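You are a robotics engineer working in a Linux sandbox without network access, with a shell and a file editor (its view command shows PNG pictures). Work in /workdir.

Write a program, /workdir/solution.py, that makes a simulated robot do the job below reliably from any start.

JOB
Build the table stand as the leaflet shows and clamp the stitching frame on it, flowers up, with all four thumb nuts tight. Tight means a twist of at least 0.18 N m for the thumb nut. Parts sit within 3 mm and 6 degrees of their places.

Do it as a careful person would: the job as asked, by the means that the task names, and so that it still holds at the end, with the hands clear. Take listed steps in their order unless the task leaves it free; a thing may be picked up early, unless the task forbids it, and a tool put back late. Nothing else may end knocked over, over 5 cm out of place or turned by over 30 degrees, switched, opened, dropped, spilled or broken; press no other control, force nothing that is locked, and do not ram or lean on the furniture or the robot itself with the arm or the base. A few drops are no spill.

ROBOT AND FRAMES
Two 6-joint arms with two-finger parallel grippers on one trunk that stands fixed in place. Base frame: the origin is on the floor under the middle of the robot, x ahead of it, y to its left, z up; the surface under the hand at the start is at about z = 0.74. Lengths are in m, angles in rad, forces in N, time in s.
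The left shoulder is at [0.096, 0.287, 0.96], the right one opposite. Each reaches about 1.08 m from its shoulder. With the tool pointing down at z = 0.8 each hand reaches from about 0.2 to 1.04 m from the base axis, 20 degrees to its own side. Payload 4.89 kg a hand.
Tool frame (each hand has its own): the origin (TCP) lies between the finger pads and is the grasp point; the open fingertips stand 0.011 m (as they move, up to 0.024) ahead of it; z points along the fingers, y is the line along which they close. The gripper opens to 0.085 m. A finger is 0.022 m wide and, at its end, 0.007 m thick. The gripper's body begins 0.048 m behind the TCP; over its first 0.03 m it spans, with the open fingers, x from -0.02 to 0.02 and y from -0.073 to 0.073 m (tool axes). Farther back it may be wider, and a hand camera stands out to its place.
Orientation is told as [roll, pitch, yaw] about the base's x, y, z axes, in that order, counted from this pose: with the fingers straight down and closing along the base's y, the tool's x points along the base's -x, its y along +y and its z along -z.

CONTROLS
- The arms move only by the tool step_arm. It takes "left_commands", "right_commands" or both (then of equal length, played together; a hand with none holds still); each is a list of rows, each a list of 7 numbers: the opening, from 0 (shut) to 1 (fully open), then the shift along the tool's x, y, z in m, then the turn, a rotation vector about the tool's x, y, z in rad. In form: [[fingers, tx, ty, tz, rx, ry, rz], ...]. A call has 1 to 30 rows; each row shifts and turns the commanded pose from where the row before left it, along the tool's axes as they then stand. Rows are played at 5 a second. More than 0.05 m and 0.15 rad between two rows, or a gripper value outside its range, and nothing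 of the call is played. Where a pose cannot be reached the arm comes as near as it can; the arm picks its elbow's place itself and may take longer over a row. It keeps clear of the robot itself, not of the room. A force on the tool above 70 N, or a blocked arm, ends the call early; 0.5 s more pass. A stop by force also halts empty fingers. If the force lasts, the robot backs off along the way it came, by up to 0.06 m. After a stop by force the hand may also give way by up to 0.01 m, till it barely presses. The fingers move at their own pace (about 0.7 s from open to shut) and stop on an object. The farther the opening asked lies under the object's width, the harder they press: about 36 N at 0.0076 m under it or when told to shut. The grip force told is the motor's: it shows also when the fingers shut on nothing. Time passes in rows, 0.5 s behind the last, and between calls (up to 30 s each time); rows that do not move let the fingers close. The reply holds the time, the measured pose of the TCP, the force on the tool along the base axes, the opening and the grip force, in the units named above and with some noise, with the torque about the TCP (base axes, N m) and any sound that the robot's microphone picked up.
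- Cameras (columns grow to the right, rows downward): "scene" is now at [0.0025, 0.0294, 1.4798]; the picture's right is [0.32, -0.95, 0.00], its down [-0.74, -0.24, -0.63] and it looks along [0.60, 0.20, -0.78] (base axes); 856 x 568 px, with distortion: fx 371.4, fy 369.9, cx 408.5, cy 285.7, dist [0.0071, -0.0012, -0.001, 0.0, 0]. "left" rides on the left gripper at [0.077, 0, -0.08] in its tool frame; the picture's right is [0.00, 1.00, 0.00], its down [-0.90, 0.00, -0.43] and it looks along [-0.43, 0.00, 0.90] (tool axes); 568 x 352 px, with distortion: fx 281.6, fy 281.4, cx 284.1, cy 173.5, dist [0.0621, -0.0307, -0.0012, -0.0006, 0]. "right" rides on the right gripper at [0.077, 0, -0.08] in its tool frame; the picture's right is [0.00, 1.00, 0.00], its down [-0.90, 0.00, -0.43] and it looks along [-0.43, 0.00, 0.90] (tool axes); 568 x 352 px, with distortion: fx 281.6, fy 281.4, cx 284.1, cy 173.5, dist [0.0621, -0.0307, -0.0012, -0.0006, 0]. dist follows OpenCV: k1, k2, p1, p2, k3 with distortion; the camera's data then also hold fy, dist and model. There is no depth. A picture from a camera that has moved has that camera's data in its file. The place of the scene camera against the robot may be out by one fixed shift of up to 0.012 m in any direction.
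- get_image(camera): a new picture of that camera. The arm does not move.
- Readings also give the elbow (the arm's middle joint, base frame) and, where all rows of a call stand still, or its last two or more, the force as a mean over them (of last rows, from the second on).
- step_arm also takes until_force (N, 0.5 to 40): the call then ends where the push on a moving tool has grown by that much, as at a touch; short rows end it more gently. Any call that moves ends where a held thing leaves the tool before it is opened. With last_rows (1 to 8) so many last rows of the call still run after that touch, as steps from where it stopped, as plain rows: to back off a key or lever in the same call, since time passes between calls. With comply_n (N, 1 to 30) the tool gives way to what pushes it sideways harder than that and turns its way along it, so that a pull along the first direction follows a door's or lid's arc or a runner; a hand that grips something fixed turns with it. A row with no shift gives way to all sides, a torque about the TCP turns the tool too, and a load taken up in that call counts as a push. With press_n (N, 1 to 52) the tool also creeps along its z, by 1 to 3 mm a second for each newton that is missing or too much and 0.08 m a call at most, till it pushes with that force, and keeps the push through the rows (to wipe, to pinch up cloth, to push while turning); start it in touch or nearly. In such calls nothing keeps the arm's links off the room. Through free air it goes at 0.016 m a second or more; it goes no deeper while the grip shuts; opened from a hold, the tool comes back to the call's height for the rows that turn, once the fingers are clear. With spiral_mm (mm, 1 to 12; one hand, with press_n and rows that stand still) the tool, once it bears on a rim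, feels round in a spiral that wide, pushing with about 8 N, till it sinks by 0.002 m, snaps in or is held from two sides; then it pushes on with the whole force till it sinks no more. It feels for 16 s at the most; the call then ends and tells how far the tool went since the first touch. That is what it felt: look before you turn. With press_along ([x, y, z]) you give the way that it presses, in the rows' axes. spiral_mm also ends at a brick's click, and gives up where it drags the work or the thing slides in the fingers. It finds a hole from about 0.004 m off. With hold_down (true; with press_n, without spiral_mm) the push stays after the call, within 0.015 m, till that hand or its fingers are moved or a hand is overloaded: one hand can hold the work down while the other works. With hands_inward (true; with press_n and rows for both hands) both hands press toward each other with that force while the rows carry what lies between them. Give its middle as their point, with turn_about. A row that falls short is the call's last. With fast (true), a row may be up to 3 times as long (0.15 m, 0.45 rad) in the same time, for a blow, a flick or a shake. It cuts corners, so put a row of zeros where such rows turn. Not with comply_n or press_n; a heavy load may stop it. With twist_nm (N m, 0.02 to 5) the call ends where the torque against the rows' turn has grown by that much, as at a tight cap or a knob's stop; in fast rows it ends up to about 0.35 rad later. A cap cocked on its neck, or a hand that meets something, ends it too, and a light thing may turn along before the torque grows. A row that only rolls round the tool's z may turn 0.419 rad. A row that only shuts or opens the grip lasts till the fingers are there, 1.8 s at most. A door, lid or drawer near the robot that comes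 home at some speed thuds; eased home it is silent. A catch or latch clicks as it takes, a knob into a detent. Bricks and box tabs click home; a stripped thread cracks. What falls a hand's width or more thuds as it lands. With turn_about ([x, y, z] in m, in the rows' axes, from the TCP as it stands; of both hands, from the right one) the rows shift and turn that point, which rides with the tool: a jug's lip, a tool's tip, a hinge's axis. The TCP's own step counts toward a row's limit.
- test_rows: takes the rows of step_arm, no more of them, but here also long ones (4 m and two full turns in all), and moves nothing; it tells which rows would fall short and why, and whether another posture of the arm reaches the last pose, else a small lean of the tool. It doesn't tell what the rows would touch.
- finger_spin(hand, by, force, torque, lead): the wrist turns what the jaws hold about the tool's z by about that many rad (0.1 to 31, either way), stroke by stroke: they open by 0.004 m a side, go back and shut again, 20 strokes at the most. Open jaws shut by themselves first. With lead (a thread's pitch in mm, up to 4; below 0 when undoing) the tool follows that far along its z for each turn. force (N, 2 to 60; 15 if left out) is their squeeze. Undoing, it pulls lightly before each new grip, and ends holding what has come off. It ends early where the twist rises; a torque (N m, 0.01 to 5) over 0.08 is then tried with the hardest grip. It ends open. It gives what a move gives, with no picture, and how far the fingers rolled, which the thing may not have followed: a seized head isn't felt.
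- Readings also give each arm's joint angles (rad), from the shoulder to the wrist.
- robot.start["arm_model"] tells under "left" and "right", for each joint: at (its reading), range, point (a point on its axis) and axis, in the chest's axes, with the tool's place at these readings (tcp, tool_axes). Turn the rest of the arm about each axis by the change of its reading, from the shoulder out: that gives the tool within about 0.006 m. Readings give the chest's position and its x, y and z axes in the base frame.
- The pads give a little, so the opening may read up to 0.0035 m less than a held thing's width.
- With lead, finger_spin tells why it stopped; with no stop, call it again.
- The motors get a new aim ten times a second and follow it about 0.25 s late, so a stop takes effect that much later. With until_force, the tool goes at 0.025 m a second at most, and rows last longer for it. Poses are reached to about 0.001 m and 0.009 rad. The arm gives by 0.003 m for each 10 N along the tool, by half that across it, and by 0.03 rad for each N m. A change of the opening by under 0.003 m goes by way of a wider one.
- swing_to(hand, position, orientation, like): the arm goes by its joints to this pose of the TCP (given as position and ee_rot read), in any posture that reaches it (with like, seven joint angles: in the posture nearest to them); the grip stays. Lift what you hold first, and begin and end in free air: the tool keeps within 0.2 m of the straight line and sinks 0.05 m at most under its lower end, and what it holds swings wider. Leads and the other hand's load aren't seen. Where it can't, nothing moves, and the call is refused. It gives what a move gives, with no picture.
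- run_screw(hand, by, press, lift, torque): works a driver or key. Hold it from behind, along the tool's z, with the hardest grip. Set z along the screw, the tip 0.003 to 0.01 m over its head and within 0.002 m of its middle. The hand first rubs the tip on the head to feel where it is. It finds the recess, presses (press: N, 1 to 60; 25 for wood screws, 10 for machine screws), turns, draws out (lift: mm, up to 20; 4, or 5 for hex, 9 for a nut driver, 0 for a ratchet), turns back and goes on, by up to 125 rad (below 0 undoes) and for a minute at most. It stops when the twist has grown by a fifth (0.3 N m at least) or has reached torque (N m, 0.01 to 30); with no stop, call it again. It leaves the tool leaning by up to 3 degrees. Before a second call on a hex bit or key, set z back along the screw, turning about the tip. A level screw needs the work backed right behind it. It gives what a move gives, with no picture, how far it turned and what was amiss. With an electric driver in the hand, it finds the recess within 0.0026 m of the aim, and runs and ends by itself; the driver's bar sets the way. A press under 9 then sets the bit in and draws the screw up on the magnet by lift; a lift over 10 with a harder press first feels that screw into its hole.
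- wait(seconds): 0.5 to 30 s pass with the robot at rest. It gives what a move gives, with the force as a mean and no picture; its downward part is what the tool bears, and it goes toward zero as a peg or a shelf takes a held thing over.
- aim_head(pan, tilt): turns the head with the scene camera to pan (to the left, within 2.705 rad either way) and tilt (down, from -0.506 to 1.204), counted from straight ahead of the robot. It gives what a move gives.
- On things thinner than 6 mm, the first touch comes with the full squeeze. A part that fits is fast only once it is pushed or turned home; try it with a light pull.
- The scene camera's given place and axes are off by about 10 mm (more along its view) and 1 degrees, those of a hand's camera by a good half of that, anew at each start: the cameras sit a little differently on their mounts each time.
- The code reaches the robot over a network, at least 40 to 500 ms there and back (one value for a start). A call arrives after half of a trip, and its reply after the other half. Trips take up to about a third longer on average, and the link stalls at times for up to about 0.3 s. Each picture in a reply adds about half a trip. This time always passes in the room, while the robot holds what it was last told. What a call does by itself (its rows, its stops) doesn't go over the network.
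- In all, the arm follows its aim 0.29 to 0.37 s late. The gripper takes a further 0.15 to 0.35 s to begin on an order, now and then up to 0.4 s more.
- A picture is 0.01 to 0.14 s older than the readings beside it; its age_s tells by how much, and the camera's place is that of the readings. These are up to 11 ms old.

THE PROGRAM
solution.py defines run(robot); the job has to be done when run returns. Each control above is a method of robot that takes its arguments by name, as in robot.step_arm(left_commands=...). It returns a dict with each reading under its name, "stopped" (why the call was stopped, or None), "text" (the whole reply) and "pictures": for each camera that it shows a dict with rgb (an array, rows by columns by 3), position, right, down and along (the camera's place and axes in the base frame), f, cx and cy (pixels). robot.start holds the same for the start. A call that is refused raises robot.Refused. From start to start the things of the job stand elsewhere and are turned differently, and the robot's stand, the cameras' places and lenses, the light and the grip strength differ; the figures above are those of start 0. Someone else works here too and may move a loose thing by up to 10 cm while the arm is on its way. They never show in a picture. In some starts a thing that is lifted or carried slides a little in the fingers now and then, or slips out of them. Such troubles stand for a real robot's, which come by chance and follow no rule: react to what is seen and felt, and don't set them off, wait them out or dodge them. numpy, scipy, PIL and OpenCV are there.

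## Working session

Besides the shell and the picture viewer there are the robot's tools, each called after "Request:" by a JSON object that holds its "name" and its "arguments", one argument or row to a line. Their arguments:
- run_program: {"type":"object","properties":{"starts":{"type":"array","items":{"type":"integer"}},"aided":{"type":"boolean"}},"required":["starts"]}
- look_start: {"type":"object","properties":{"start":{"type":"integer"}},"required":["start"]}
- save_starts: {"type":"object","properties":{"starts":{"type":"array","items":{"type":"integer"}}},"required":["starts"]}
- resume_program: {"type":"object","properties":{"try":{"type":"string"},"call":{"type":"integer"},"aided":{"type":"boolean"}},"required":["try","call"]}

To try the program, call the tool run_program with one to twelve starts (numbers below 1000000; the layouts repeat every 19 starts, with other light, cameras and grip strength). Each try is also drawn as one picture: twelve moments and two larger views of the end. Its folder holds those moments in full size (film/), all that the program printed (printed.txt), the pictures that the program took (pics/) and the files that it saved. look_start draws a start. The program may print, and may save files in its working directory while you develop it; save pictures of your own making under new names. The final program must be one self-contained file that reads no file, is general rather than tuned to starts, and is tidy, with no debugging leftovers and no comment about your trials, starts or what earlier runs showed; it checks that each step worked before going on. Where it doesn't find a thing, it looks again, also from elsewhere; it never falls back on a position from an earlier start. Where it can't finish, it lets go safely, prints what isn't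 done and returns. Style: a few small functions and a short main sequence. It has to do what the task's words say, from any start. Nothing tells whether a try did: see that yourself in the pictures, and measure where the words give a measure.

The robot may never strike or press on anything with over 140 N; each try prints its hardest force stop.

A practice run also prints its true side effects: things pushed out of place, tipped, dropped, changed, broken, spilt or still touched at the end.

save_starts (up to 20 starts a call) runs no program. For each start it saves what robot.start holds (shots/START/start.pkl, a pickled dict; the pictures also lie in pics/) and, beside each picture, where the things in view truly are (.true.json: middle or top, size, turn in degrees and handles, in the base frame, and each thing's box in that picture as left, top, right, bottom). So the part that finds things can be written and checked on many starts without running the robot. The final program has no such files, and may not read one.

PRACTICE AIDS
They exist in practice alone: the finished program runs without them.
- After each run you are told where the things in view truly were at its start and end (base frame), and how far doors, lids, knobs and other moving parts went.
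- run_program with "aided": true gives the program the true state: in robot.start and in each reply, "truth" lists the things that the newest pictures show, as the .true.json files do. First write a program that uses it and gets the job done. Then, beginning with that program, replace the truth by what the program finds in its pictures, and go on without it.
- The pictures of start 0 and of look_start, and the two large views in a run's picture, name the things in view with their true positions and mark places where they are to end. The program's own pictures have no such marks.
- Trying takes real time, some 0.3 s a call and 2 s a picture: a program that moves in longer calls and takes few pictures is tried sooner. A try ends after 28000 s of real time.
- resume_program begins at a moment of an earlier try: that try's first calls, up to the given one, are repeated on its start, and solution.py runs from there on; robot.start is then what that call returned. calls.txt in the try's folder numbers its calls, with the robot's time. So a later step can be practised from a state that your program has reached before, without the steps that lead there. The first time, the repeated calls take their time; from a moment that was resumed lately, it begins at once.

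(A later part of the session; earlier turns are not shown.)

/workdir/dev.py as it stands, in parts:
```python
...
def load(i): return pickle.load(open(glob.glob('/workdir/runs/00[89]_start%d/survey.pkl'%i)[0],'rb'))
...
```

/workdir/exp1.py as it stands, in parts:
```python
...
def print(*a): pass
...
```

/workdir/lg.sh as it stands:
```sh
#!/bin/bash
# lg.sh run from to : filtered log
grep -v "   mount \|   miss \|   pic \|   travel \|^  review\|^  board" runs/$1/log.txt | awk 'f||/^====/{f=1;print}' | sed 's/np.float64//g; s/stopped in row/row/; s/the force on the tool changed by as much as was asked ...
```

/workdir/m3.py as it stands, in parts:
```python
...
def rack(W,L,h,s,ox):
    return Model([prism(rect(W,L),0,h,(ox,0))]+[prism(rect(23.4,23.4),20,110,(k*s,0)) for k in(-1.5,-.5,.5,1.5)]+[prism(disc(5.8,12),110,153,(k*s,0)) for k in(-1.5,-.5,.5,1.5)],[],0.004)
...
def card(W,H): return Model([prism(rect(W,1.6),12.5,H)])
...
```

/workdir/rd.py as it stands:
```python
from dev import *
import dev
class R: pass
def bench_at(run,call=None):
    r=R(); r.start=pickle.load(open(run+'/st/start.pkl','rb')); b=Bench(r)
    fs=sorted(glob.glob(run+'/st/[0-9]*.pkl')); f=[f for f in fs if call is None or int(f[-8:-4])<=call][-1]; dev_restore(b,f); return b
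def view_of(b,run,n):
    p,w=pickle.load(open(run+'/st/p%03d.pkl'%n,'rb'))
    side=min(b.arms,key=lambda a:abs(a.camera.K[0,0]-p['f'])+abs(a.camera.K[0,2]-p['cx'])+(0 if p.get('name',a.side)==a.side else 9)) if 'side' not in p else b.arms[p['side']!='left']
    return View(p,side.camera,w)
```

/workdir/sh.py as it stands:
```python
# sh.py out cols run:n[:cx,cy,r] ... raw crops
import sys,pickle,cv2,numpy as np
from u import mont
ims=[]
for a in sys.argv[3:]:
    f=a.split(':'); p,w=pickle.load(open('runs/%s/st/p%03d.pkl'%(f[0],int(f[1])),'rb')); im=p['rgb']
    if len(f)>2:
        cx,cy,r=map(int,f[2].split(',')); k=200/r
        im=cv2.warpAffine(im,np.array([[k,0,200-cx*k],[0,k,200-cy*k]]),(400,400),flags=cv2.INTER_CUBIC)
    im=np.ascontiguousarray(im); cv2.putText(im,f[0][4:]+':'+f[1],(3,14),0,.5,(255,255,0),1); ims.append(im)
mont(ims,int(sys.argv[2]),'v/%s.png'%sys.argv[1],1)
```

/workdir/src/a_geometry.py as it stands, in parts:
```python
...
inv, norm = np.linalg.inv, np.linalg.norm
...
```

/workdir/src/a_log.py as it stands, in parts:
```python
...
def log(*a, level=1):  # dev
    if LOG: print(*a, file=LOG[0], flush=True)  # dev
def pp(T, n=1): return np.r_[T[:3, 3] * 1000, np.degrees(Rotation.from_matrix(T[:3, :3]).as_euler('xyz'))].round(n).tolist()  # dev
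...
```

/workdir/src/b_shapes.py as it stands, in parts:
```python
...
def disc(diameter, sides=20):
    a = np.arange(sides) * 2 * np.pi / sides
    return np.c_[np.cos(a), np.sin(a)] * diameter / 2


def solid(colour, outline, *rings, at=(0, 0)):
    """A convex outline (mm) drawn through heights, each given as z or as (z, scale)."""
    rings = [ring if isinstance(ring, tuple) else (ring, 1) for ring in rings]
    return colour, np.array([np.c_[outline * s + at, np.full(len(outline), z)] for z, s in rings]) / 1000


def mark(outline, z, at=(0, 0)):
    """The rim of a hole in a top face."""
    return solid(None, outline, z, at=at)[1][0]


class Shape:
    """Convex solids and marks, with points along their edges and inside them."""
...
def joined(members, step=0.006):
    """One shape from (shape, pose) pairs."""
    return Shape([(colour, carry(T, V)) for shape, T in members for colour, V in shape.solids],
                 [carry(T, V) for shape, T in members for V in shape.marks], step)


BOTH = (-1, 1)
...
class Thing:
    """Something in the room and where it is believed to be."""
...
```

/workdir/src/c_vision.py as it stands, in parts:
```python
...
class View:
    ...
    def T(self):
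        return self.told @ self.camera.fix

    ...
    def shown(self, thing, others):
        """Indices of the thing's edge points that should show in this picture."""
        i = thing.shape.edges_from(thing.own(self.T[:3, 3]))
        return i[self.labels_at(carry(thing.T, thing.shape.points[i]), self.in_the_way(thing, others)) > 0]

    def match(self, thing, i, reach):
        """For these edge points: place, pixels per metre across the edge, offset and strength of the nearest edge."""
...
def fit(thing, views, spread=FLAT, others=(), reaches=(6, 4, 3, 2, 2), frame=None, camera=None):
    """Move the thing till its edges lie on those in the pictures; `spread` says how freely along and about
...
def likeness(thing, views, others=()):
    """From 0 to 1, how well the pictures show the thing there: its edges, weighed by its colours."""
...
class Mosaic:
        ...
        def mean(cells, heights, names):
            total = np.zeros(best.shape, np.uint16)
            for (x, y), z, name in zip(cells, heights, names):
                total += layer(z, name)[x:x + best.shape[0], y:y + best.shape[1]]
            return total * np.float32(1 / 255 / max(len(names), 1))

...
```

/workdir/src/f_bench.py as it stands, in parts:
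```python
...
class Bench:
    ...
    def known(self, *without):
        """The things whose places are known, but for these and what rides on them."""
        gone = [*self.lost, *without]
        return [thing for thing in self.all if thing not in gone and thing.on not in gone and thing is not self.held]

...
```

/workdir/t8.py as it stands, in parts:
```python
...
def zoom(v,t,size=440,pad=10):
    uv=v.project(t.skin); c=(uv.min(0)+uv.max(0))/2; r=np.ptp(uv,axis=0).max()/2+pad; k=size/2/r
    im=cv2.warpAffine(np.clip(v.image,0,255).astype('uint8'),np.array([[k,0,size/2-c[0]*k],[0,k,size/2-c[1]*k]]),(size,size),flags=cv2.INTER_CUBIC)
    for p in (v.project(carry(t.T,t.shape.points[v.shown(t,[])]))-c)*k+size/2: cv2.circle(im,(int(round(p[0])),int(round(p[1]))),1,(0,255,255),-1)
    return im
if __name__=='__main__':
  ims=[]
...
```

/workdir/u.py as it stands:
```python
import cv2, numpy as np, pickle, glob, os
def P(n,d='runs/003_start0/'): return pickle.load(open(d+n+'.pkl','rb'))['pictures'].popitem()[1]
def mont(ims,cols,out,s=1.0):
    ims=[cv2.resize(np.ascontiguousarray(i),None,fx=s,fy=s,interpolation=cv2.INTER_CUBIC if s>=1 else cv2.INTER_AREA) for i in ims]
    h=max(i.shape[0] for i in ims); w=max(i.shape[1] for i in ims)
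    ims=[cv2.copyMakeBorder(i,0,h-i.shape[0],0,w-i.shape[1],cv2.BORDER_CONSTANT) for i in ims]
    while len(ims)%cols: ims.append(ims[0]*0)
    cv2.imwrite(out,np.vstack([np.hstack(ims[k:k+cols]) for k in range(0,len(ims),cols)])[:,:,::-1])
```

View /workdir/v/s.png

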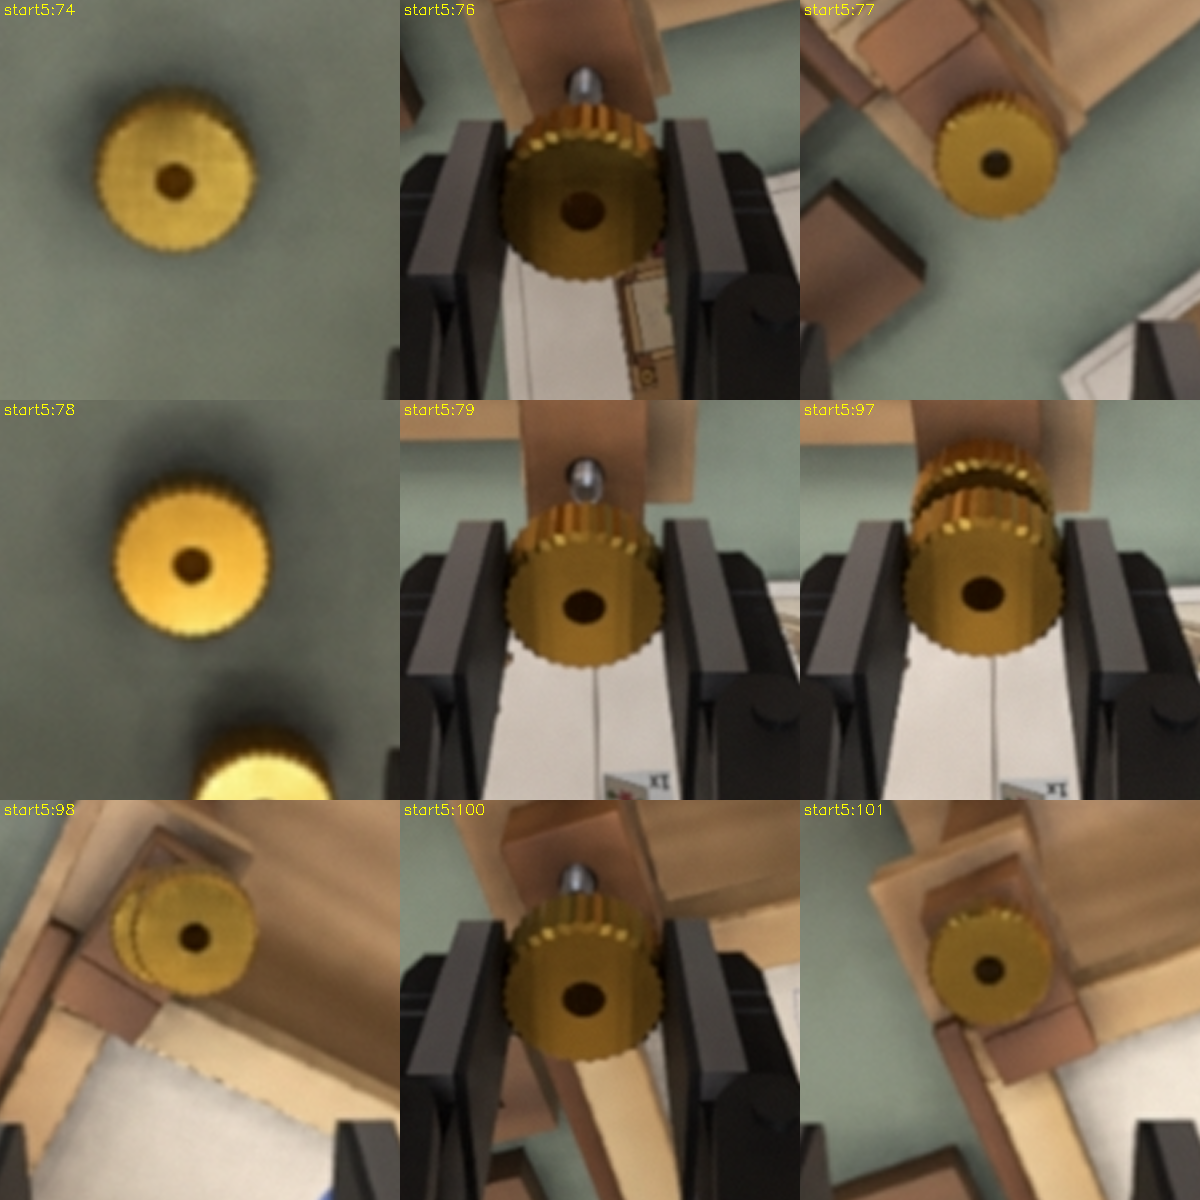

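```bash
cd /workdir && cat > ov.py <<'E'
# overlays from fits.pkl
from t8 import *
def fits(run): return pickle.load(open('runs/%s/st/fits.pkl'%run,'rb'))
_b={}
def bench(run):
    if run not in _b: _b[run]=bench_at('runs/'+run)
    return _b[run]
def V(run,n): return view_of(bench(run),'runs/'+run,n)
if __name__=='__main__':
    ims=[]
    for a in sys.argv[2:]:
        run,n,*w=a.split(':'); v=V(run,int(n)); f=[f for f in fits(run) if f[0]==int(n)][0]
        t=Thing(f[1],f[2+int(w[0] if w else 1)]); im=zoom(v,t,400,int(w[1]) if len(w)>1 else 10); cv2.putText(im,a[4:],(3,14),0,.5,(255,255,0),1); ims.append(im)
    mont(ims,int(sys.argv[1]),'v/s.png',1)
E
export OMP_NUM_THREADS=1; python - <<'E'
from ov import *
for r in ('012_start13','012_start3','012_start8','012_start0'):
    print(r,[(f[0],f[1][:4]) for f in fits(r) if f[1] in('pincushion','card','frame','chart post')])
E
```

```text
012_start13 [(24, 'pinc'), (25, 'pinc'), (26, 'pinc'), (27, 'pinc'), (32, 'pinc'), (33, 'pinc'), (34, 'pinc'), (39, 'pinc'), (40, 'pinc'), (41, 'pinc'), (46, 'pinc'), (51, 'pinc'), (56, 'pinc'), (61, 'pinc')]
012_start3 [(24, 'pinc'), (25, 'pinc'), (26, 'pinc'), (27, 'pinc'), (46, 'fram'), (47, 'fram'), (48, 'fram'), (79, 'char'), (80, 'char'), (81, 'char'), (82, 'card'), (115, 'card')]
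012_start8 [(24, 'pinc'), (25, 'pinc'), (26, 'pinc'), (48, 'fram'), (49, 'fram'), (50, 'fram'), (76, 'char'), (81, 'char'), (82, 'char'), (83, 'char'), (84, 'char'), (89, 'char'), (90, 'char'), (91, 'char'), (92, 'card'), (113, 'card'), (134, 'card'), (155, 'card')]
012_start0 [(24, 'pinc'), (25, 'pinc'), (26, 'pinc'), (45, 'fram'), (46, 'fram'), (47, 'fram'), (79, 'char'), (80, 'char'), (81, 'char'), (82, 'card'), (83, 'card'), (84, 'card')]
```

```bash
cd /workdir && export OMP_NUM_THREADS=1; python ov.py 3 012_start13:25:1:45 012_start13:27:1:45 012_start8:48 012_start3:82:1:20 012_start8:92:1:20 012_start0:82:1:20 012_start0:83:1:20 012_start0:84:1:20 012_start0:45
```

```text
(no output)
```

View /workdir/v/s.png

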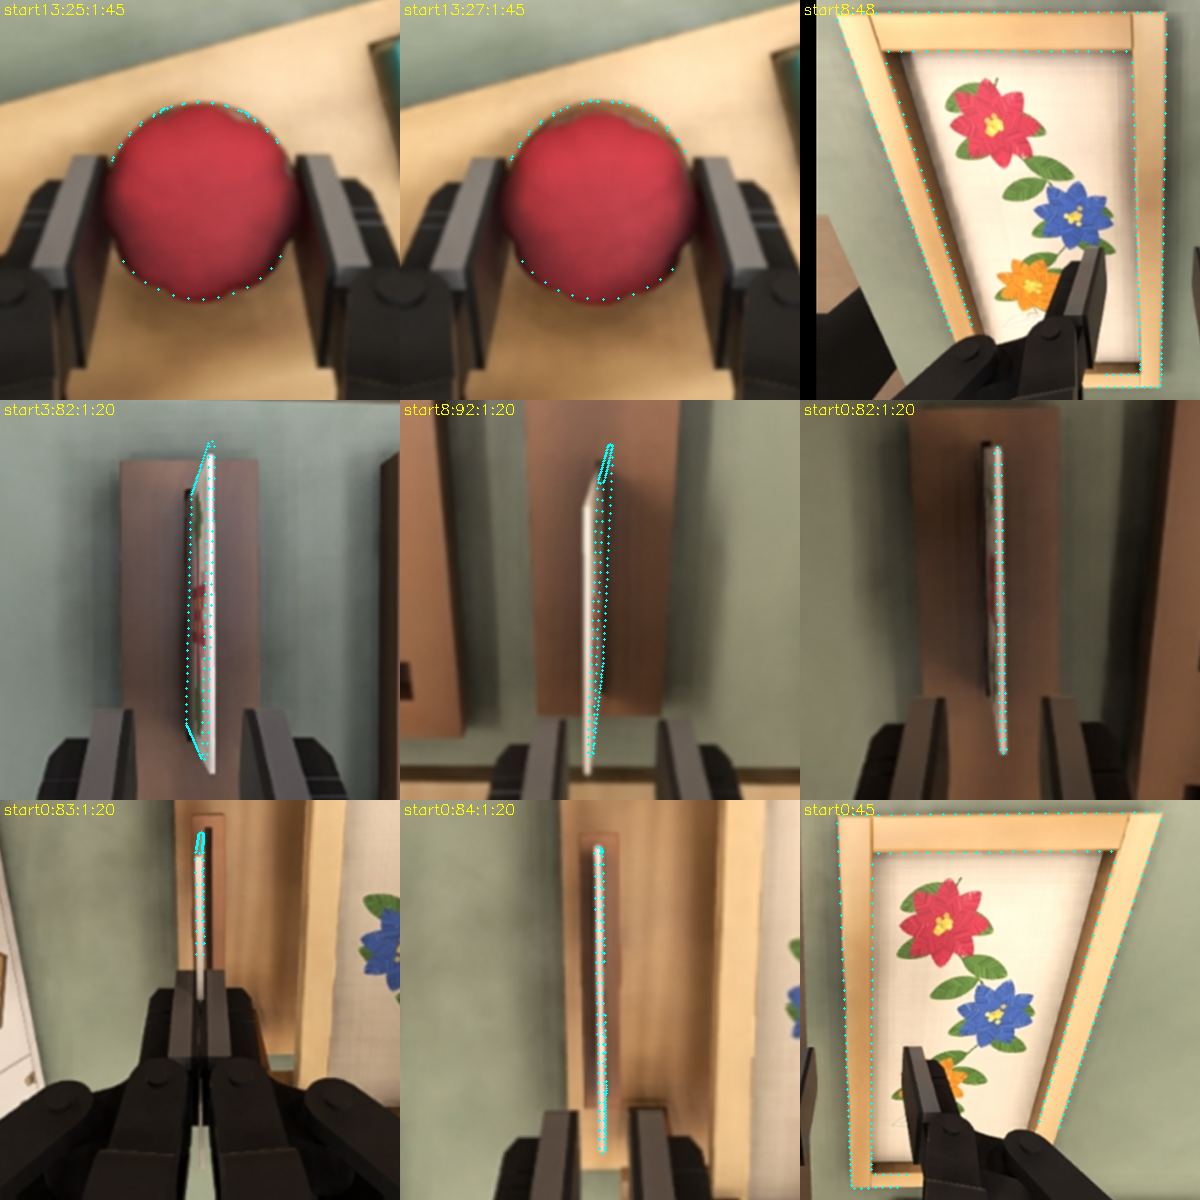

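```bash
cd /workdir && cat > tab.py <<'E'
import re,sys,glob
for d in sorted(glob.glob('runs/%s_start*'%sys.argv[1])):
    print('==',d[5:]); kind=None; out=[]; ctx=None
    for l in open(d+'/log.txt'):
        m=re.match(r'(dish|pincushion|leg|side bar|frame|toe clamp|thumb nut|chart post|card) \[.*?\] (True|False) (\S+) (\w)',l)
        if m: out.append('\n%-5s%s%s %s'%(m[1].split()[-1][:4],m[4],'' if m[2]=='True' else '*',m[3]))
        elif l.startswith('  seen'): ctx='S'
        elif l.startswith('  in hand'): ctx='H'
        elif l.startswith('  placed'): ctx='P'
        elif l.startswith('     firm'):
            m=re.match(r'\s+firm (\S+) (\[.*?\]) free (\S+) (\[.*?\])',l); a,b=eval(m[2]),eval(m[4]); f=float(m[3])>1.2*float(m[1])
            out.append(' %s%.0f'%(ctx,100*float(m[1]))+('(%.1f)'%max(map(abs,a[:3])) if max(map(abs,a[:3]))>1.2 else '')+('/%.0f%s'%(100*float(m[3]),[round(x) for x in b]) if float(m[3])>1.12*float(m[1]) else ''))
        elif l.startswith('    peck'): out.append('.')
        elif l.startswith('  stand'):
            m=re.match(r'\s+stand (\S+) (\d+) (\[.*\])',l); a=eval(m[3]); out.append(' st%.0f'%(100*float(m[1]))+('(%.1f)'%max(map(abs,a[:2])) if max(map(abs,a[:2]))>.9 else ''))
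        elif l.startswith('SETBACK'): out.append(' !')
    print(re.sub(r'\n(\w+) *(?=\w)',lambda m:' | '+m[1]+' ',''.join(out))[:int(sys.argv[2]) if len(sys.argv)>2 else 9999])
E
python tab.py 012 1500; grep "^frame" runs/012_start8/log.txt | cut -c1-200; grep "search frame" runs/012_start*/log.txt | head; grep "review post\|review card\|review chart" runs/012_start8/log.txt | head -8
```

```text
== 012_start0
 | dish l 0.15 S80 H63 st80. P79 | pinc l 0.12 S76 H74 st62(1.0). P77 | leg l 0.0 S85 H75 st86.. P81 | leg l 0.0 S81 H76 st86. P77 | leg l 0.02 S82 H69 st77. P87 | leg l 0.34 S59 H78 st70. P79 | bar l 0.29 S90 H83 st83. P81 | bar l 0.29 S85 H78 st78. P83 | fram l 0.15 S69 H61 st62. P68 | clam l 0.3 S87 H83 st55. P65 | clam l 0.3 S74 H79 st51. P66 | clam l 0.3 S82 H78(1.8) st73. P65 | clam l 0.3 S82(1.6) H79 st70.. P58 | nut l 0.29 S49/57[0, 1, -2, -7, 3, 0] H51 st82 P73 | nut l 0.29 S51/60[0, 1, -2, -8, 0, 0] ! | nut l 0.29 S55 H53 st80 P77 | nut l 0.29 S69 H44 st73(1.0) P76 | nut l* 0.71 S79 H58/65[-1, 0, -2, 0, 6, 0] | nut l 0.58 S69 H52 st65 P70 | post l 0.48 S86 H86 st81... P80 | card l 1.29 S65(2.2) H77 st80. P50/89[0, 0, 0, 0, -2, 0]
== 012_start13
 | dish l 0.7 S81 H62 st81. P75 | pinc r 1.35 S87(1.3) H74 st64(1.5)......... H73 st64......... H72 st63......... ! H74 st64(1.1)......... H68 st63......... H62/74[2, 0, -2, 0, 0, 0] st64......... ! H58 st64......... H58 st64......... H58 st63......... ! H30 ! H32 ! H33 ! H31 !
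== 012_start3
 | dish l 0.52 S72 H60/70[0, 0, 1, 0, 0, 0] st70. P80 | pinc l 0.27 S76 H68 st57......... H68/78[1, 0, 0, 0, -2, 0] st55. P84 | leg l 0.0 S78 H81 st80.. P85 | leg l 0.0 S82 H80 st83....... P76 | leg l 0.0 S80 H63 st64. P84 | leg l 0.29 S74 H63 st63. P83 | bar l 0.25 S83 H70 st73. P73 | bar l 0.27 S90 H71 st69......... P85 | fram l 0.12 S69 H45/61[0, 0, 9, 0, 0, 0] st61(0.9). P73 | clam l 0.27 S85(1.7) H85 st54. P65 | clam l 0.33 S87 H73 st69. P58 | clam l 0.42 S83 H84 st68(1.3). P60/75[0, 0, 1, 0, -4, 0] | clam l 0.43 S82 H76 st50(1.3). P61 | nut l 0.27 S53 H44/50[-1, 0, -1, 0, 7, 0] st81 P71 | nut l 0.27 S51 H46 st81 P75 | nut l 0.27 S51 H43/51[-1, 0, -2, 0, 7, 0] st69 P65 | nut l 0.27 S58/70[0, 2, -3, -8, 0, 0] S70 ! | nut l 0.27 S59 H47 st60 P73 | post l 0.54 S88(1.3) H84 st84(1.1). P86 | card l 1.37 S19(2.5) ! ! | card l 1.37 S19(1.5) ! ! ! ! !
== 012_start5
 | dish l 0.7 S75 H48 st75. P76 | pinc l 0.12 S78 H65 st57... P74 | leg l 0.04 S79 H69 st80. P80 | leg l 0.07 S79 H60 st79......... H72 st80......... H72 st80. P80 | leg l 0.0 S71 H69 st64. P83 | leg l 0.32 S74 H70 st58.. P83 | bar l 0.27 S85 H63 st67..... P72 | bar l* 0.62 S88 H30/80[0, 0, 5, 0, 3, 0] | bar l 0.27 S79 H75(1.3) st66..... P78 | fram l 0.13 S70 H54 st60. P69 | clam l 0.28 S79 H82 st55(1.1). P63 | clam l 0.28 S80 H76 st52. P61 | clam l 0.8 S75 H75/85[1, 0, 0, 0, -1, 0] st23 ! H40(1.4)/81[1, 0, 2, 0, -6, 0] st28(1.3) ! H54(1.5)/79[2, 0, 1, 0, -3, 0] st69. P65 | clam r 1.26 S83 H73 st68. P64 | nut l 0.28 S50/64[0, 0, -3, -6, 4, 0] S69 H44(1.6)/52[0, 0, -2, 0, -1, 0] st82 P79 | nut l 0.28 S48 H42/51[-3, 0, -1, 0, 7, 0] st81 ! | nut l 0.28 S58 H56 st84 P28/65[2, -5, 2, 0, 4, 0] | nut l 0.28 S60 H43 st71 P69 ! ! ! ! ! ! !
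== 012_start7
 | dish l 0.7 S82 H73 st83. P80 | pinc r 0.72 S80 H62 st68.... P84 | leg l 0.0 S82 H75 st91. P76 | leg l 0.0 S79 H71 st88. P79 | leg l 0.0 S73 H53 st81.. P81 | leg l 0.12 S76 H70 st74. P86 | bar l 0.26 S88 H74 st78. P82 | bar l 0.26 S87 H65 st80. P84 | fram l 0.13 S71 H54 st59. P65 | clam l 0.28 S75 H82 st66. P64 | clam l 0.28 S77 H75 st81. P65 | clam l 0.28 S73 H76 st64. P68 | clam l 0.28 S80 H78 st54. P62 | nut l 0.27 S51/60[0, 0, -3, -6, 3, 0] H40/46[-1, 0, -1, 0, 7, 0] st83 P53/61[1, -1, -3, 2, 1, 0] | nut l 0.27 S46 H40/49[0, 0, -2, 0, 7, 0] st71 ! | nut l 0.27 S53 H49/58[0, 0, -2, 0, 6, 0] st68 P21(1.8)/33[0, 0, 0, 1, -3, 0] | nut l 0.3 S52 H47 st83 P57/73[0, -2, -6, 5, 2, 0] ! ! ! ! ! ! !
== 012_start8
 | dish l 0.25 S75 H54/61[-1, 0, 2, 0, -1, 0] st82. P83 | pinc r 0.22 S79(1.5) H55(1.9)/66[0, 0, -2, 0, -1, 0] st75.. P76 | leg l 0.0 S80 H69 st81. P76 | leg l 0.26 S75 H63/73[-2, 0, 6, 0, 2, 0] st80. H62/74[-1, 0, 6, 0, 2, 0] st80......... H69 st83. P80 | leg r 0.1 S71 H72 st69. P80 | leg r 0.1 S72 H72 st70(1.1)......... H68/77[-2, 0, 1, 0, 4, 0] st71. P80 | bar l 0.34 S86 H73 st73. P77 | bar l 0.47 S80 H80 st74. P81 | fram l 0.19 S78 H52/71[-1, 0, 4, 0, 3, 0] st67(1.2). P84 | clam l 0.34 S86 H82 st55. P67 | clam l 0.47 S71(2.8) H82 st51. P69 | clam r 0.44 S86 H67/77[1, 0, -1, 0, -1, 0] st60(1.3). P58 | clam r 0.44 S68(2.5) H76 st61(1.3). P60 | nut l 0.33 S57(1.8) H49 st78(0.9) P68 | nut l 0.33 S50(1.8)/61[0, 2, -3, -8, 1, 0] S72 H52(1.7) st77 P76 | nut l 0.33 S49(1.4) H51 st67 P71 | nut l 0.33 S52(2.1) H34(2.7)/50[-1, 0, 6, 0, 1, 0] st70 P73 | post r 0.34 S85 ! | post r 0.33 S84(1.5) H73 st64. H69 st65......... H71 st61...... ! H70 st62......... H71 st62. P87 | card r 0.97 S12 ! ! | card r 0.97 S10 ! ! | card r 0.97 S18(3.2)/21[-3, -1, 0, 2, 0, -1] !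 ! | card r 0.97 S11(1.7) !
frame [0.0, 0.0, 124.0, 0.0, 0.0, 0.0] True 0.19 left [505.4, 439.6, 738.4, 0.0, 0.0, 91.5] [-40.0, -67.0, 29.4, 180.0, 0.0, 0.0] 0.034 
runs/012_start0/log.txt:  search frame 2 [(0.81, [519.0, 571.0, 739.0, 0.0, 0.0, -87.0])]
runs/012_start13/log.txt:  search frame 2 [(0.75, [594.0, 516.0, 739.0, 0.0, 0.0, -90.0])]
runs/012_start3/log.txt:  search frame 2 [(0.8, [533.0, 621.0, 740.0, 0.0, 0.0, -96.0])]
runs/012_start5/log.txt:  search frame 2 [(0.74, [484.0, 534.0, 739.0, 0.0, 0.0, -94.0])]
runs/012_start7/log.txt:  search frame 2 [(0.75, [473.0, 579.0, 739.0, 0.0, 0.0, -87.0])]
runs/012_start8/log.txt:  search frame 2 [(0.75, [505.0, 440.0, 738.0, 0.0, 0.0, 91.0])]
  review post rack 0.29 [0.5, 0.2, 0.0, 0.0, 0.0, 0.3]
  review post rack 0.39 [5.2, -0.7, 0.0, 0.0, 0.0, -0.6]
  review post rack 0.38 [5.9, -1.3, 0.0, 0.0, 0.0, -0.4]
  review post rack 0.38 [6.2, -1.0, 0.0, 0.0, 0.0, -0.4]
  review post rack 0.38 [5.9, -1.2, 0.0, 0.0, 0.0, -0.4]
```

```bash
cd /workdir && grep -h HEARD runs/012_*/log.txt | head -5; for s in 5 0; do ./lg.sh 012_start$s 1 900 150 | grep -v "^====\|^  in hand\|^  seen\|search" | awk '/^toe clamp/{f=1} /^thumb/{f=0} f' | grep -A1 "^toe\|placed\|lower" | grep -v "^--" | cut -c1-135 | grep -v "gripped" ; done | awk '/^toe/{print; getline; next} 1' | tail -36; grep "review toe" runs/012_start5/log.txt | head -3; ls runs/012_start5; grep -i "sound\|thud\|hear" runs/012_start7/calls.txt runs/012_start8/calls.txt | head -5; sed -n 330,334p runs/012_start5/calls.txt | cut -c1-300
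```

```text
toe clamp [115.0, 86.0, 128.0, 0.0, 0.0, 0.0] True 0.28 left [388.2, 88.0, 739.3, 0.0, 0.0, -22.6] [9.0, -0.0, 29.1, 180.0, 0.0, -90.0]
    lower [1.02, -0.64, -0.2, -0.16, 0.11, 0.13] [-1.2  0.4  4.5] [0.09 0.02 0.01] 499.4
  placed 502.8
     firm 0.63 [0.9, -0.5, -0.0, 0.0, 0.0, 0.0] free 0.5 [-0.2, -0.5, 1.7, -0.3, -4.4, -0.2]
toe clamp [-115.0, 86.0, 128.0, 0.0, 0.0, 0.0] True 0.28 left [518.1, -222.8, 739.3, 0.0, 0.0, -109.9] [9.0, -0.0, 29.1, 180.0, 0.0, -9
    lower [-0.22, -1.85, -0.1, 0.01, 0.0, -0.16] [-0.5 -0.4  1.3] [-0.01  0.02  0.01] 525.4
  placed 528.9
     firm 0.61 [-0.3, -1.1, -0.0, 0.0, 0.0, -0.2] free 0.62 [0.0, -1.1, -1.1, 0.4, 0.4, -0.2]
toe clamp [115.0, -86.0, 128.0, 0.0, 0.0, 180.0] True 0.8 left [475.6, 27.8, 739.3, 0.0, 0.0, -58.1] [11.1, -0.0, 28.5, 168.0, 0.0, -90
    lower [0.43, 0.02, 1.18, -0.01, -0.3, -0.03] [-0.9  1.2  6.9] [ 0.05 -0.13  0.  ] 613.0
  placed 616.4
     firm 0.65 [1.2, 0.7, -0.0, 0.0, 0.0, -0.2] free 0.66 [1.0, 0.5, -1.1, -0.8, -0.7, 0.2]
toe clamp [-115.0, -86.0, 128.0, 0.0, 0.0, 180.0] True 1.26 right [802.2, -33.2, 739.3, 0.0, 0.0, -146.4] [6.5, -0.0, 32.2, -168.0, 0.0
    lower [-0.0, 0.58, 0.2, -0.01, -0.2, 0.21] [ 0.  -0.1  2.1] [ 0.02  0.06 -0.02] 652.5
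  placed 655.8
     firm 0.64 [0.3, 1.0, -0.0, 0.0, 0.0, 1.1] free 0.6 [0.6, 0.7, 4.3, -0.1, 0.6, 0.5]
toe clamp [115.0, 86.0, 128.0, 0.0, 0.0, 0.0] True 0.3 left [443.5, -68.3, 739.1, 0.0, 0.0, -149.2] [9.0, -0.0, 29.1, 180.0, 0.0, -90.0
    lower [-0.3, -0.35, -0.1, -0.11, 0.11, 0.29] [1.4 0.1 4.7] [ 0.05 -0.07  0.  ] 369.1
  placed 372.7
     firm 0.65 [-0.6, -0.4, 0.0, 0.0, 0.0, 0.1] free 0.66 [-0.2, -0.4, -0.8, -0.0, -0.5, 0.2]
toe clamp [-115.0, 86.0, 128.0, 0.0, 0.0, 0.0] True 0.3 left [435.1, 226.6, 739.1, 0.0, 0.0, 1.4] [9.0, -0.0, 29.1, 180.0, 0.0, -90.0] 
    lower [-0.85, -0.3, 0.3, 0.12, -0.17, 0.18] [ 0.8 -0.5  3.2] [0.06 0.06 0.01] 396.6
  placed 399.5
     firm 0.66 [-0.4, -0.5, 0.0, 0.0, 0.0, 0.3] free 0.67 [-0.2, -0.6, -0.7, -0.3, 0.4, 0.2]
toe clamp [115.0, -86.0, 128.0, 0.0, 0.0, 180.0] True 0.3 left [457.2, 10.2, 739.1, 0.0, 0.0, 134.3] [-9.0, 0.0, 29.1, 180.0, 0.0, 90.0
    lower [0.9, 0.38, -0.0, 0.12, -0.0, -0.09] [0.1 0.3 5. ] [-0.05  0.04  0.05] 421.2
  placed 424.7
     firm 0.65 [0.0, 0.6, 0.0, 0.0, 0.0, 0.2] free 0.63 [0.2, 0.5, -0.2, -1.0, -1.0, -0.0]
toe clamp [-115.0, -86.0, 128.0, 0.0, 0.0, 180.0] True 0.3 left [611.9, 63.6, 739.1, 0.0, 0.0, 176.5] [-9.0, 0.0, 29.1, 180.0, 0.0, 90.
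    lower [0.35, 0.52, 0.2, -0.16, -0.23, 0.19] [0.  0.8 1.6] [ 0.03 -0.01  0.  ] 450.6
  placed 453.5
     firm 0.58 [-0.1, 0.6, -0.0, 0.0, 0.0, 0.2] free 0.61 [-0.3, 0.5, 0.4, -1.3, -0.3, -0.0]
calls.txt
film
film.png
log.txt
pics
printed.txt
solution.py
st
330 759.3 s finger_spin
331 822.5 s finger_spin
332 859.1 s finger_spin
333 860.0 s step_arm
334 861.7 s step_arm
```

```bash
cd /workdir && export OMP_NUM_THREADS=1; cat > t11.py <<'E'
from ov import *
run=sys.argv[1]; b=bench(run); n=len(glob.glob('runs/%s/st/p*.pkl'%run)); F={f[0]:f for f in fits(run)}
first=min(k for k,f in F.items() if f[1]=='toe clamp')
clamps=[t for t in b.all if t.kind=='toe clamp']
rows={}
for k in range(first,n+1):
    v=V(run,k); line=[]
    for j,t in enumerate(clamps):
        if norm(v.T[:3,3]-t.middle)>.24: continue
        others=[o for o in b.known(t) if o.kind!='thumb nut']
        s=fit(Thing(t.kind,t.T),[v],(.002,.002,0,0,0,.2),others,(6,4,3,2,2,2)); sc=likeness(s,[v],others)
        if sc>.45 and len(v.shown(s,others))>40: rows.setdefault(j,[]).append('%d:%.1f'%(k,pp(inv(t.T)@s.T)[5]))
for j,r in rows.items(): print(pp(clamps[j].T,0),' '.join(r[:30]))
print([(k,f[1][:5]) for k,f in F.items() if k>=first][::3])
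E
python t11.py 012_start5; python t11.py 012_start0
```

```text
[676.0, 111.0, 867.0, 0.0, 0.0, -90.0] 54:0.0 60:0.3 65:0.3 76:1.0 102:-3.3
[675.0, 341.0, 867.0, 0.0, 0.0, -90.0] 57:-0.3 79:-0.5 80:1.6 82:3.0 83:2.1 97:2.1 118:-6.6 134:-7.2 150:-6.6 174:-6.4
[504.0, 110.0, 867.0, 0.0, 0.0, 90.0] 70:-0.2 100:2.4 101:3.3 102:3.8 104:3.5 105:3.2 156:3.6 160:3.7 161:4.0
[503.0, 340.0, 867.0, 0.0, 0.0, 90.0] 73:1.3 81:2.0 118:2.6 119:2.6 120:3.0 134:2.7 135:2.7 136:2.9 150:2.6 151:2.7 152:3.0 154:2.8 155:2.6 158:2.8 159:2.2 174:2.7 175:2.7 176:3.0
[(52, 'toe c'), (55, 'toe c'), (58, 'toe c'), (69, 'toe c'), (72, 'toe c'), (75, 'thumb'), (78, 'thumb'), (97, 'thumb'), (100, 'thumb')]
[718.0, 145.0, 867.0, 0.0, 0.0, -90.0] 50:0.1 61:-0.1 62:0.8 64:1.2 83:0.7
[718.0, 375.0, 867.0, 0.0, 0.0, -90.0] 53:0.1 69:0.4 70:0.4
[546.0, 145.0, 867.0, 0.0, 0.0, 90.0] 56:0.2 65:-1.6 72:-1.7 73:-0.0
[546.0, 375.0, 867.0, 0.0, 0.0, 90.0] 59:0.1 77:2.1 78:2.7
[(48, 'toe c'), (51, 'toe c'), (54, 'toe c'), (57, 'toe c'), (60, 'thumb'), (63, 'thumb'), (70, 'thumb'), (73, 'thumb'), (76, 'thumb'), (79, 'chart'), (82, 'card')]
```

```bash
cd /workdir && export OMP_NUM_THREADS=1; cat > t12.py <<'E'
from ov import *
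ims=[]
for run,call,ns in (('012_start3',300,(83,84,85,86)),('012_start8',300,(93,94))):
    b=bench_at('runs/'+run,call); rack=[t for t in b.all if t.kind=='post rack'][0]; card=[t for t in b.all if t.kind=='card'][0]
    print(pp(rack.T),pp(card.T))
    for n in ns:
        v=V(run,n); w=Thing('x',rack.T,joined([(rack.shape,np.eye(4)),(card.shape,inv(rack.T)@card.T)]))
        ims.append(zoom(v,w,480,5))
mont(ims,3,'v/s.png',1)
E
python t12.py
```

```text
[810.9, -14.2, 739.5, 0.0, 0.0, -88.2] [813.1, -81.7, 747.5, 0.0, 0.0, -88.2]
[731.6, -203.4, 738.4, 0.0, 0.0, -90.4] [731.2, -270.9, 746.4, 0.0, 0.0, -90.4]
```

View /workdir/v/s.png

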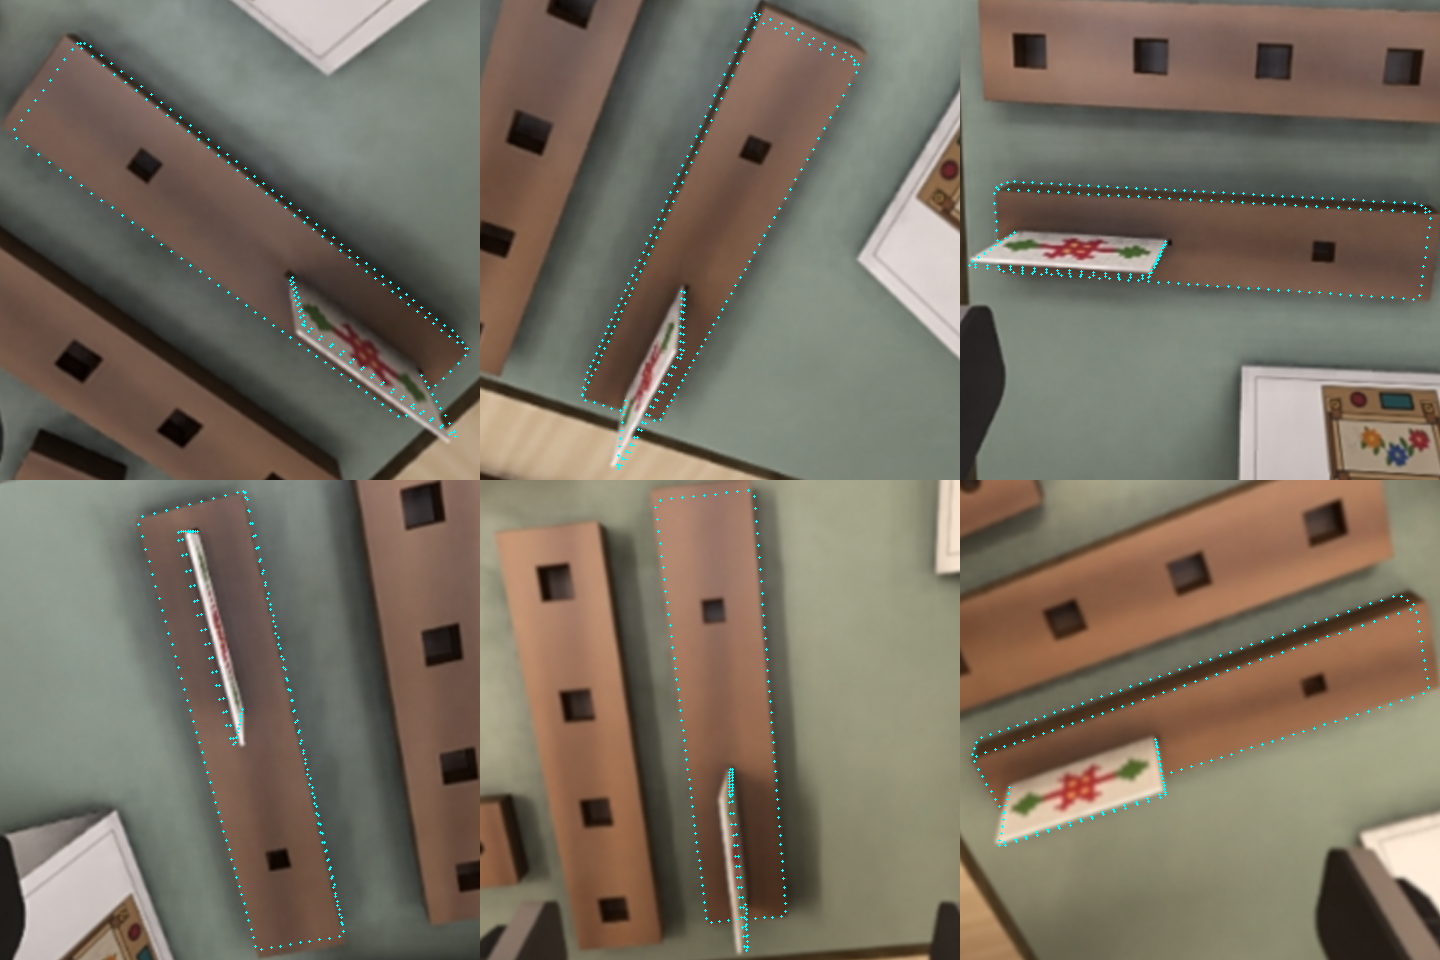

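```bash
cd /workdir && export OMP_NUM_THREADS=1
cat > tune.py <<'E'
from ov import *
def soft(t,views,others):
    tot=n=0
    for v in views:
        i=v.shown(t,others)
        if len(i): _,_,o,s=v.match(t,i,3); tot+=(np.minimum(2*s,1)*np.exp(-(o/.9)**2)).sum(); n+=len(i)
    return tot/(n+1)
def tune(make,p,groups,steps=(1,.5,.25),keys=None):
    "groups: [views,T,spread,others,frame]"
    def score(p,keep=False):
        sh=make(**p); r=[]
        for g in groups:
            t=fit(Thing('x',g[1],sh),g[0],g[2],g[3],(4,3,2),g[4] if len(g)>4 else None); r.append(soft(t,g[0],g[3]))
            if keep: g[1]=t.T
        return np.mean(r)
    best=score(p,True); print('start',round(best,3))
    for st in steps:
        for k in keys or list(p):
            for sg in (1,-1):
                moved=False
                while (s:=score(q:={**p,k:p[k]+sg*st}))>best+.0005: best,p,moved=s,q,True
                if moved: break
        best=score(p,True); print(round(best,3),p,flush=True)
    return p
E
python - <<'E'
from ov import *
for r in ('012_start0','012_start3','012_start7','012_start8'):
    print(r,[f[0] for f in fits(r) if f[1]=='thumb nut'])
E
python ov.py 4 012_start0:60 012_start0:61 012_start0:62 012_start0:69 012_start3:62 012_start3:65 012_start7:60 012_start8:65 
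```

```text
012_start0 [60, 61, 62, 63, 68, 69, 70, 71, 72, 73, 74, 75, 76, 77, 78]
012_start3 [61, 62, 63, 64, 65, 66, 67, 68, 69, 70, 71, 76, 77, 78]
012_start7 [60, 61, 62, 63, 64, 81, 82, 83, 84, 85, 86]
012_start8 [63, 64, 65, 66, 67, 68, 69, 70, 71, 72, 73, 74, 75]
```

View /workdir/v/s.png

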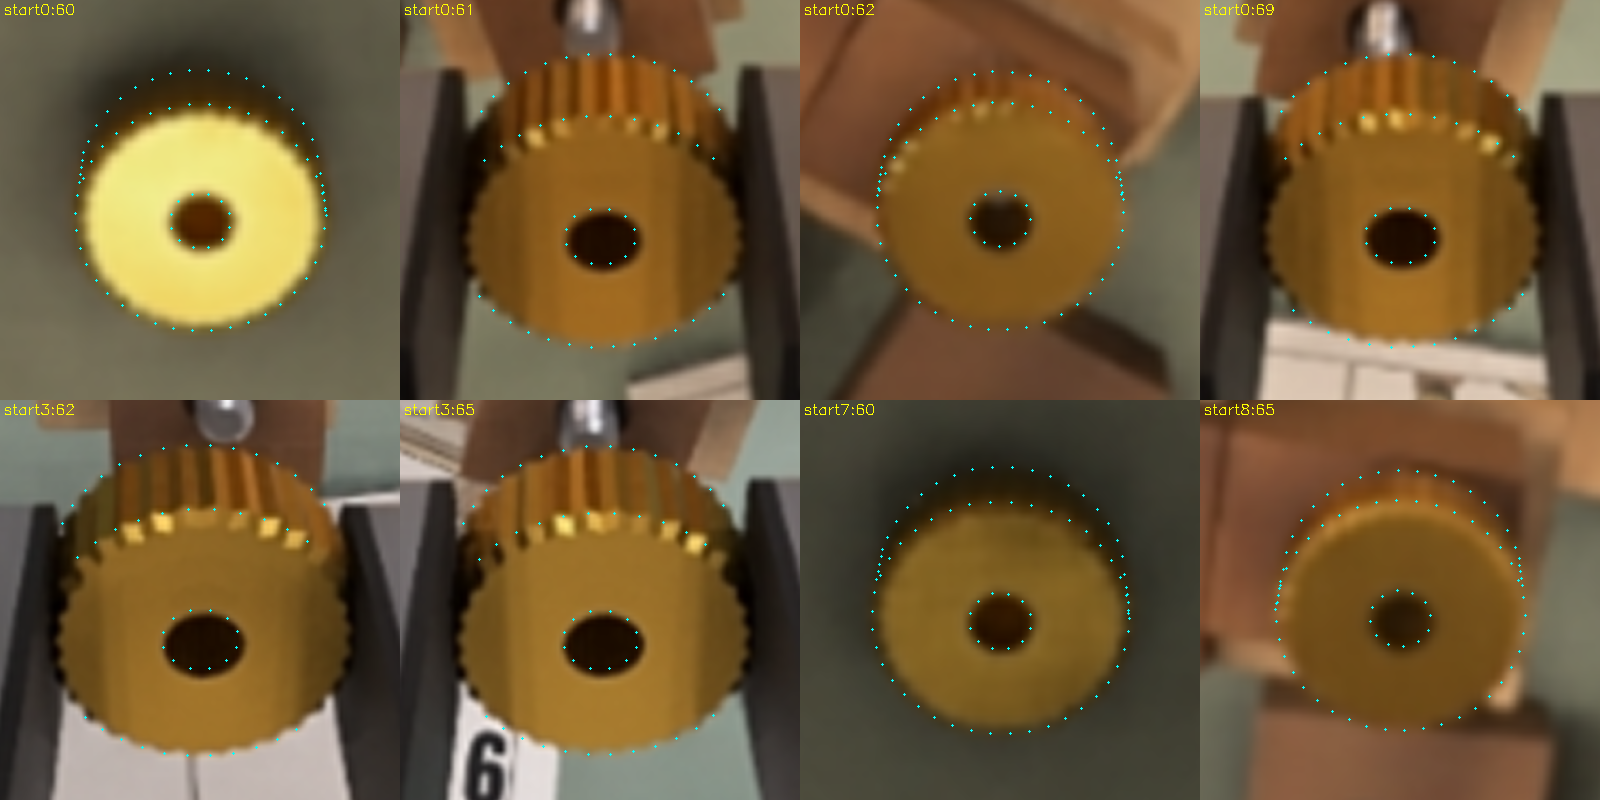

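```bash
cd /workdir && export OMP_NUM_THREADS=1; cat > t13.py <<'E'
from tune import *
G=[]
for r,lying,hand,placed in (('012_start0',(60,63,68,71),(61,69,72,77),(62,70,73,78)),('012_start3',(61,64,67),(62,65,68,77),(63,66,69,78)),('012_start7',(60,63,84),(61,64,82,85),(62,)),('012_start8',(63,70),(64,71),(65,72))):
    F={f[0]:f for f in fits(r)}
    for n in lying+placed: G.append([[V(r,n)],F[n][3],(.002,.002,0,0,0,0),()])
    for n in hand: v=V(r,n); G.append([[v],F[n][3],(.002,.0005,0,0,0,0),(),v.tool])
def make(d,zb,zc,zt,dt,h,rim=int(sys.argv[1])):
    return Shape([solid('brass',disc(14,12),0,zb),solid('brass',disc(d),zb,zc,(zt,dt/d))],[mark(disc(h,12),zt)]+[mark(disc(dt),zt)]*rim)
p=tune(make,dict(d=25.8,zb=6.5,zc=15,zt=16,dt=24,h=6.4),G,(.5,.25))
sh=make(**p); out=[]
for g in G:
    if len(g)>4:
        t=fit(Thing('x',g[1],sh),g[0],(0.002, 0.0002, 0.002, .002, 0.05, 0.003),(),(6,4,3,2,2),g[4]); a=Thing('x',g[1],sh); out.append(pp(inv(g[4])@t.T@inv(g[1])@g[4])[:5]+[round(likeness(a,g[0]),2),round(likeness(t,g[0]),2)])
print(np.array(out))
E
(python t13.py 0 > v/a.txt &  python t13.py 1 > v/b.txt; wait); cat v/a.txt v/b.txt
```

```text
start 0.695
0.698 {'d': 25.8, 'zb': 6.0, 'zc': 15, 'zt': 16, 'dt': 23.5, 'h': 6.4}
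0.716 {'d': 25.8, 'zb': 6.0, 'zc': 14.75, 'zt': 16, 'dt': 23.5, 'h': 6.65}
[[ 0.2   0.    0.    0.   -0.7   0.72  0.7 ]
 [ 0.3   0.   -0.2  -0.   -0.6   0.67  0.67]
 [ 0.1  -0.    0.1  -0.   -0.5   0.65  0.64]
 [ 0.4   0.   -0.3   0.   -0.6   0.69  0.66]
 [ 0.4  -0.   -0.3   0.   -0.5   0.68  0.66]
 [ 0.4  -0.   -0.3   0.   -0.3   0.69  0.72]
 [ 0.5  -0.   -0.4  -0.   -0.4   0.71  0.71]
 [ 0.1  -0.   -0.1   0.   -0.3   0.67  0.67]
 [ 0.4  -0.   -0.2  -0.   -0.6   0.56  0.61]
 [ 0.4   0.   -0.2   0.   -0.4   0.68  0.68]
 [ 0.5   0.   -0.5   0.   -0.3   0.72  0.75]
 [ 0.4   0.   -0.2   0.   -0.5   0.59  0.6 ]
 [-0.2   0.    0.3   0.    0.    0.73  0.73]
 [ 0.2   0.   -0.2  -0.   -0.    0.67  0.67]]
start 0.669
0.681 {'d': 25.8, 'zb': 6.0, 'zc': 14.0, 'zt': 16, 'dt': 24, 'h': 6.4}
0.686 {'d': 25.8, 'zb': 6.0, 'zc': 14.25, 'zt': 16, 'dt': 24, 'h': 6.65}
[[-0.    0.   -0.1   0.    0.5   0.64  0.62]
 [ 0.2  -0.   -0.3  -0.    0.2   0.55  0.58]
 [-0.2   0.   -0.   -0.    0.7   0.6   0.57]
 [ 1.8   0.   -0.    0.   -4.7   0.56  0.55]
 [-0.    0.   -0.1   0.    0.6   0.58  0.56]
 [-0.1  -0.   -0.2   0.    0.9   0.6   0.6 ]
 [ 0.1   0.   -0.4  -0.    0.9   0.62  0.64]
 [-0.3   0.    0.   -0.    0.9   0.52  0.54]
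 [ 0.    0.   -0.1  -0.    0.4   0.48  0.49]
 [ 0.2  -0.   -0.4   0.    0.8   0.66  0.63]
 [ 0.3   0.   -0.5   0.    0.5   0.67  0.65]
 [ 0.9  -0.1   0.4   0.   -2.9   0.54  0.42]
 [-0.3   0.    0.4   0.    0.1   0.59  0.59]
 [-0.2  -0.   -0.1  -0.    0.9   0.58  0.61]]
```

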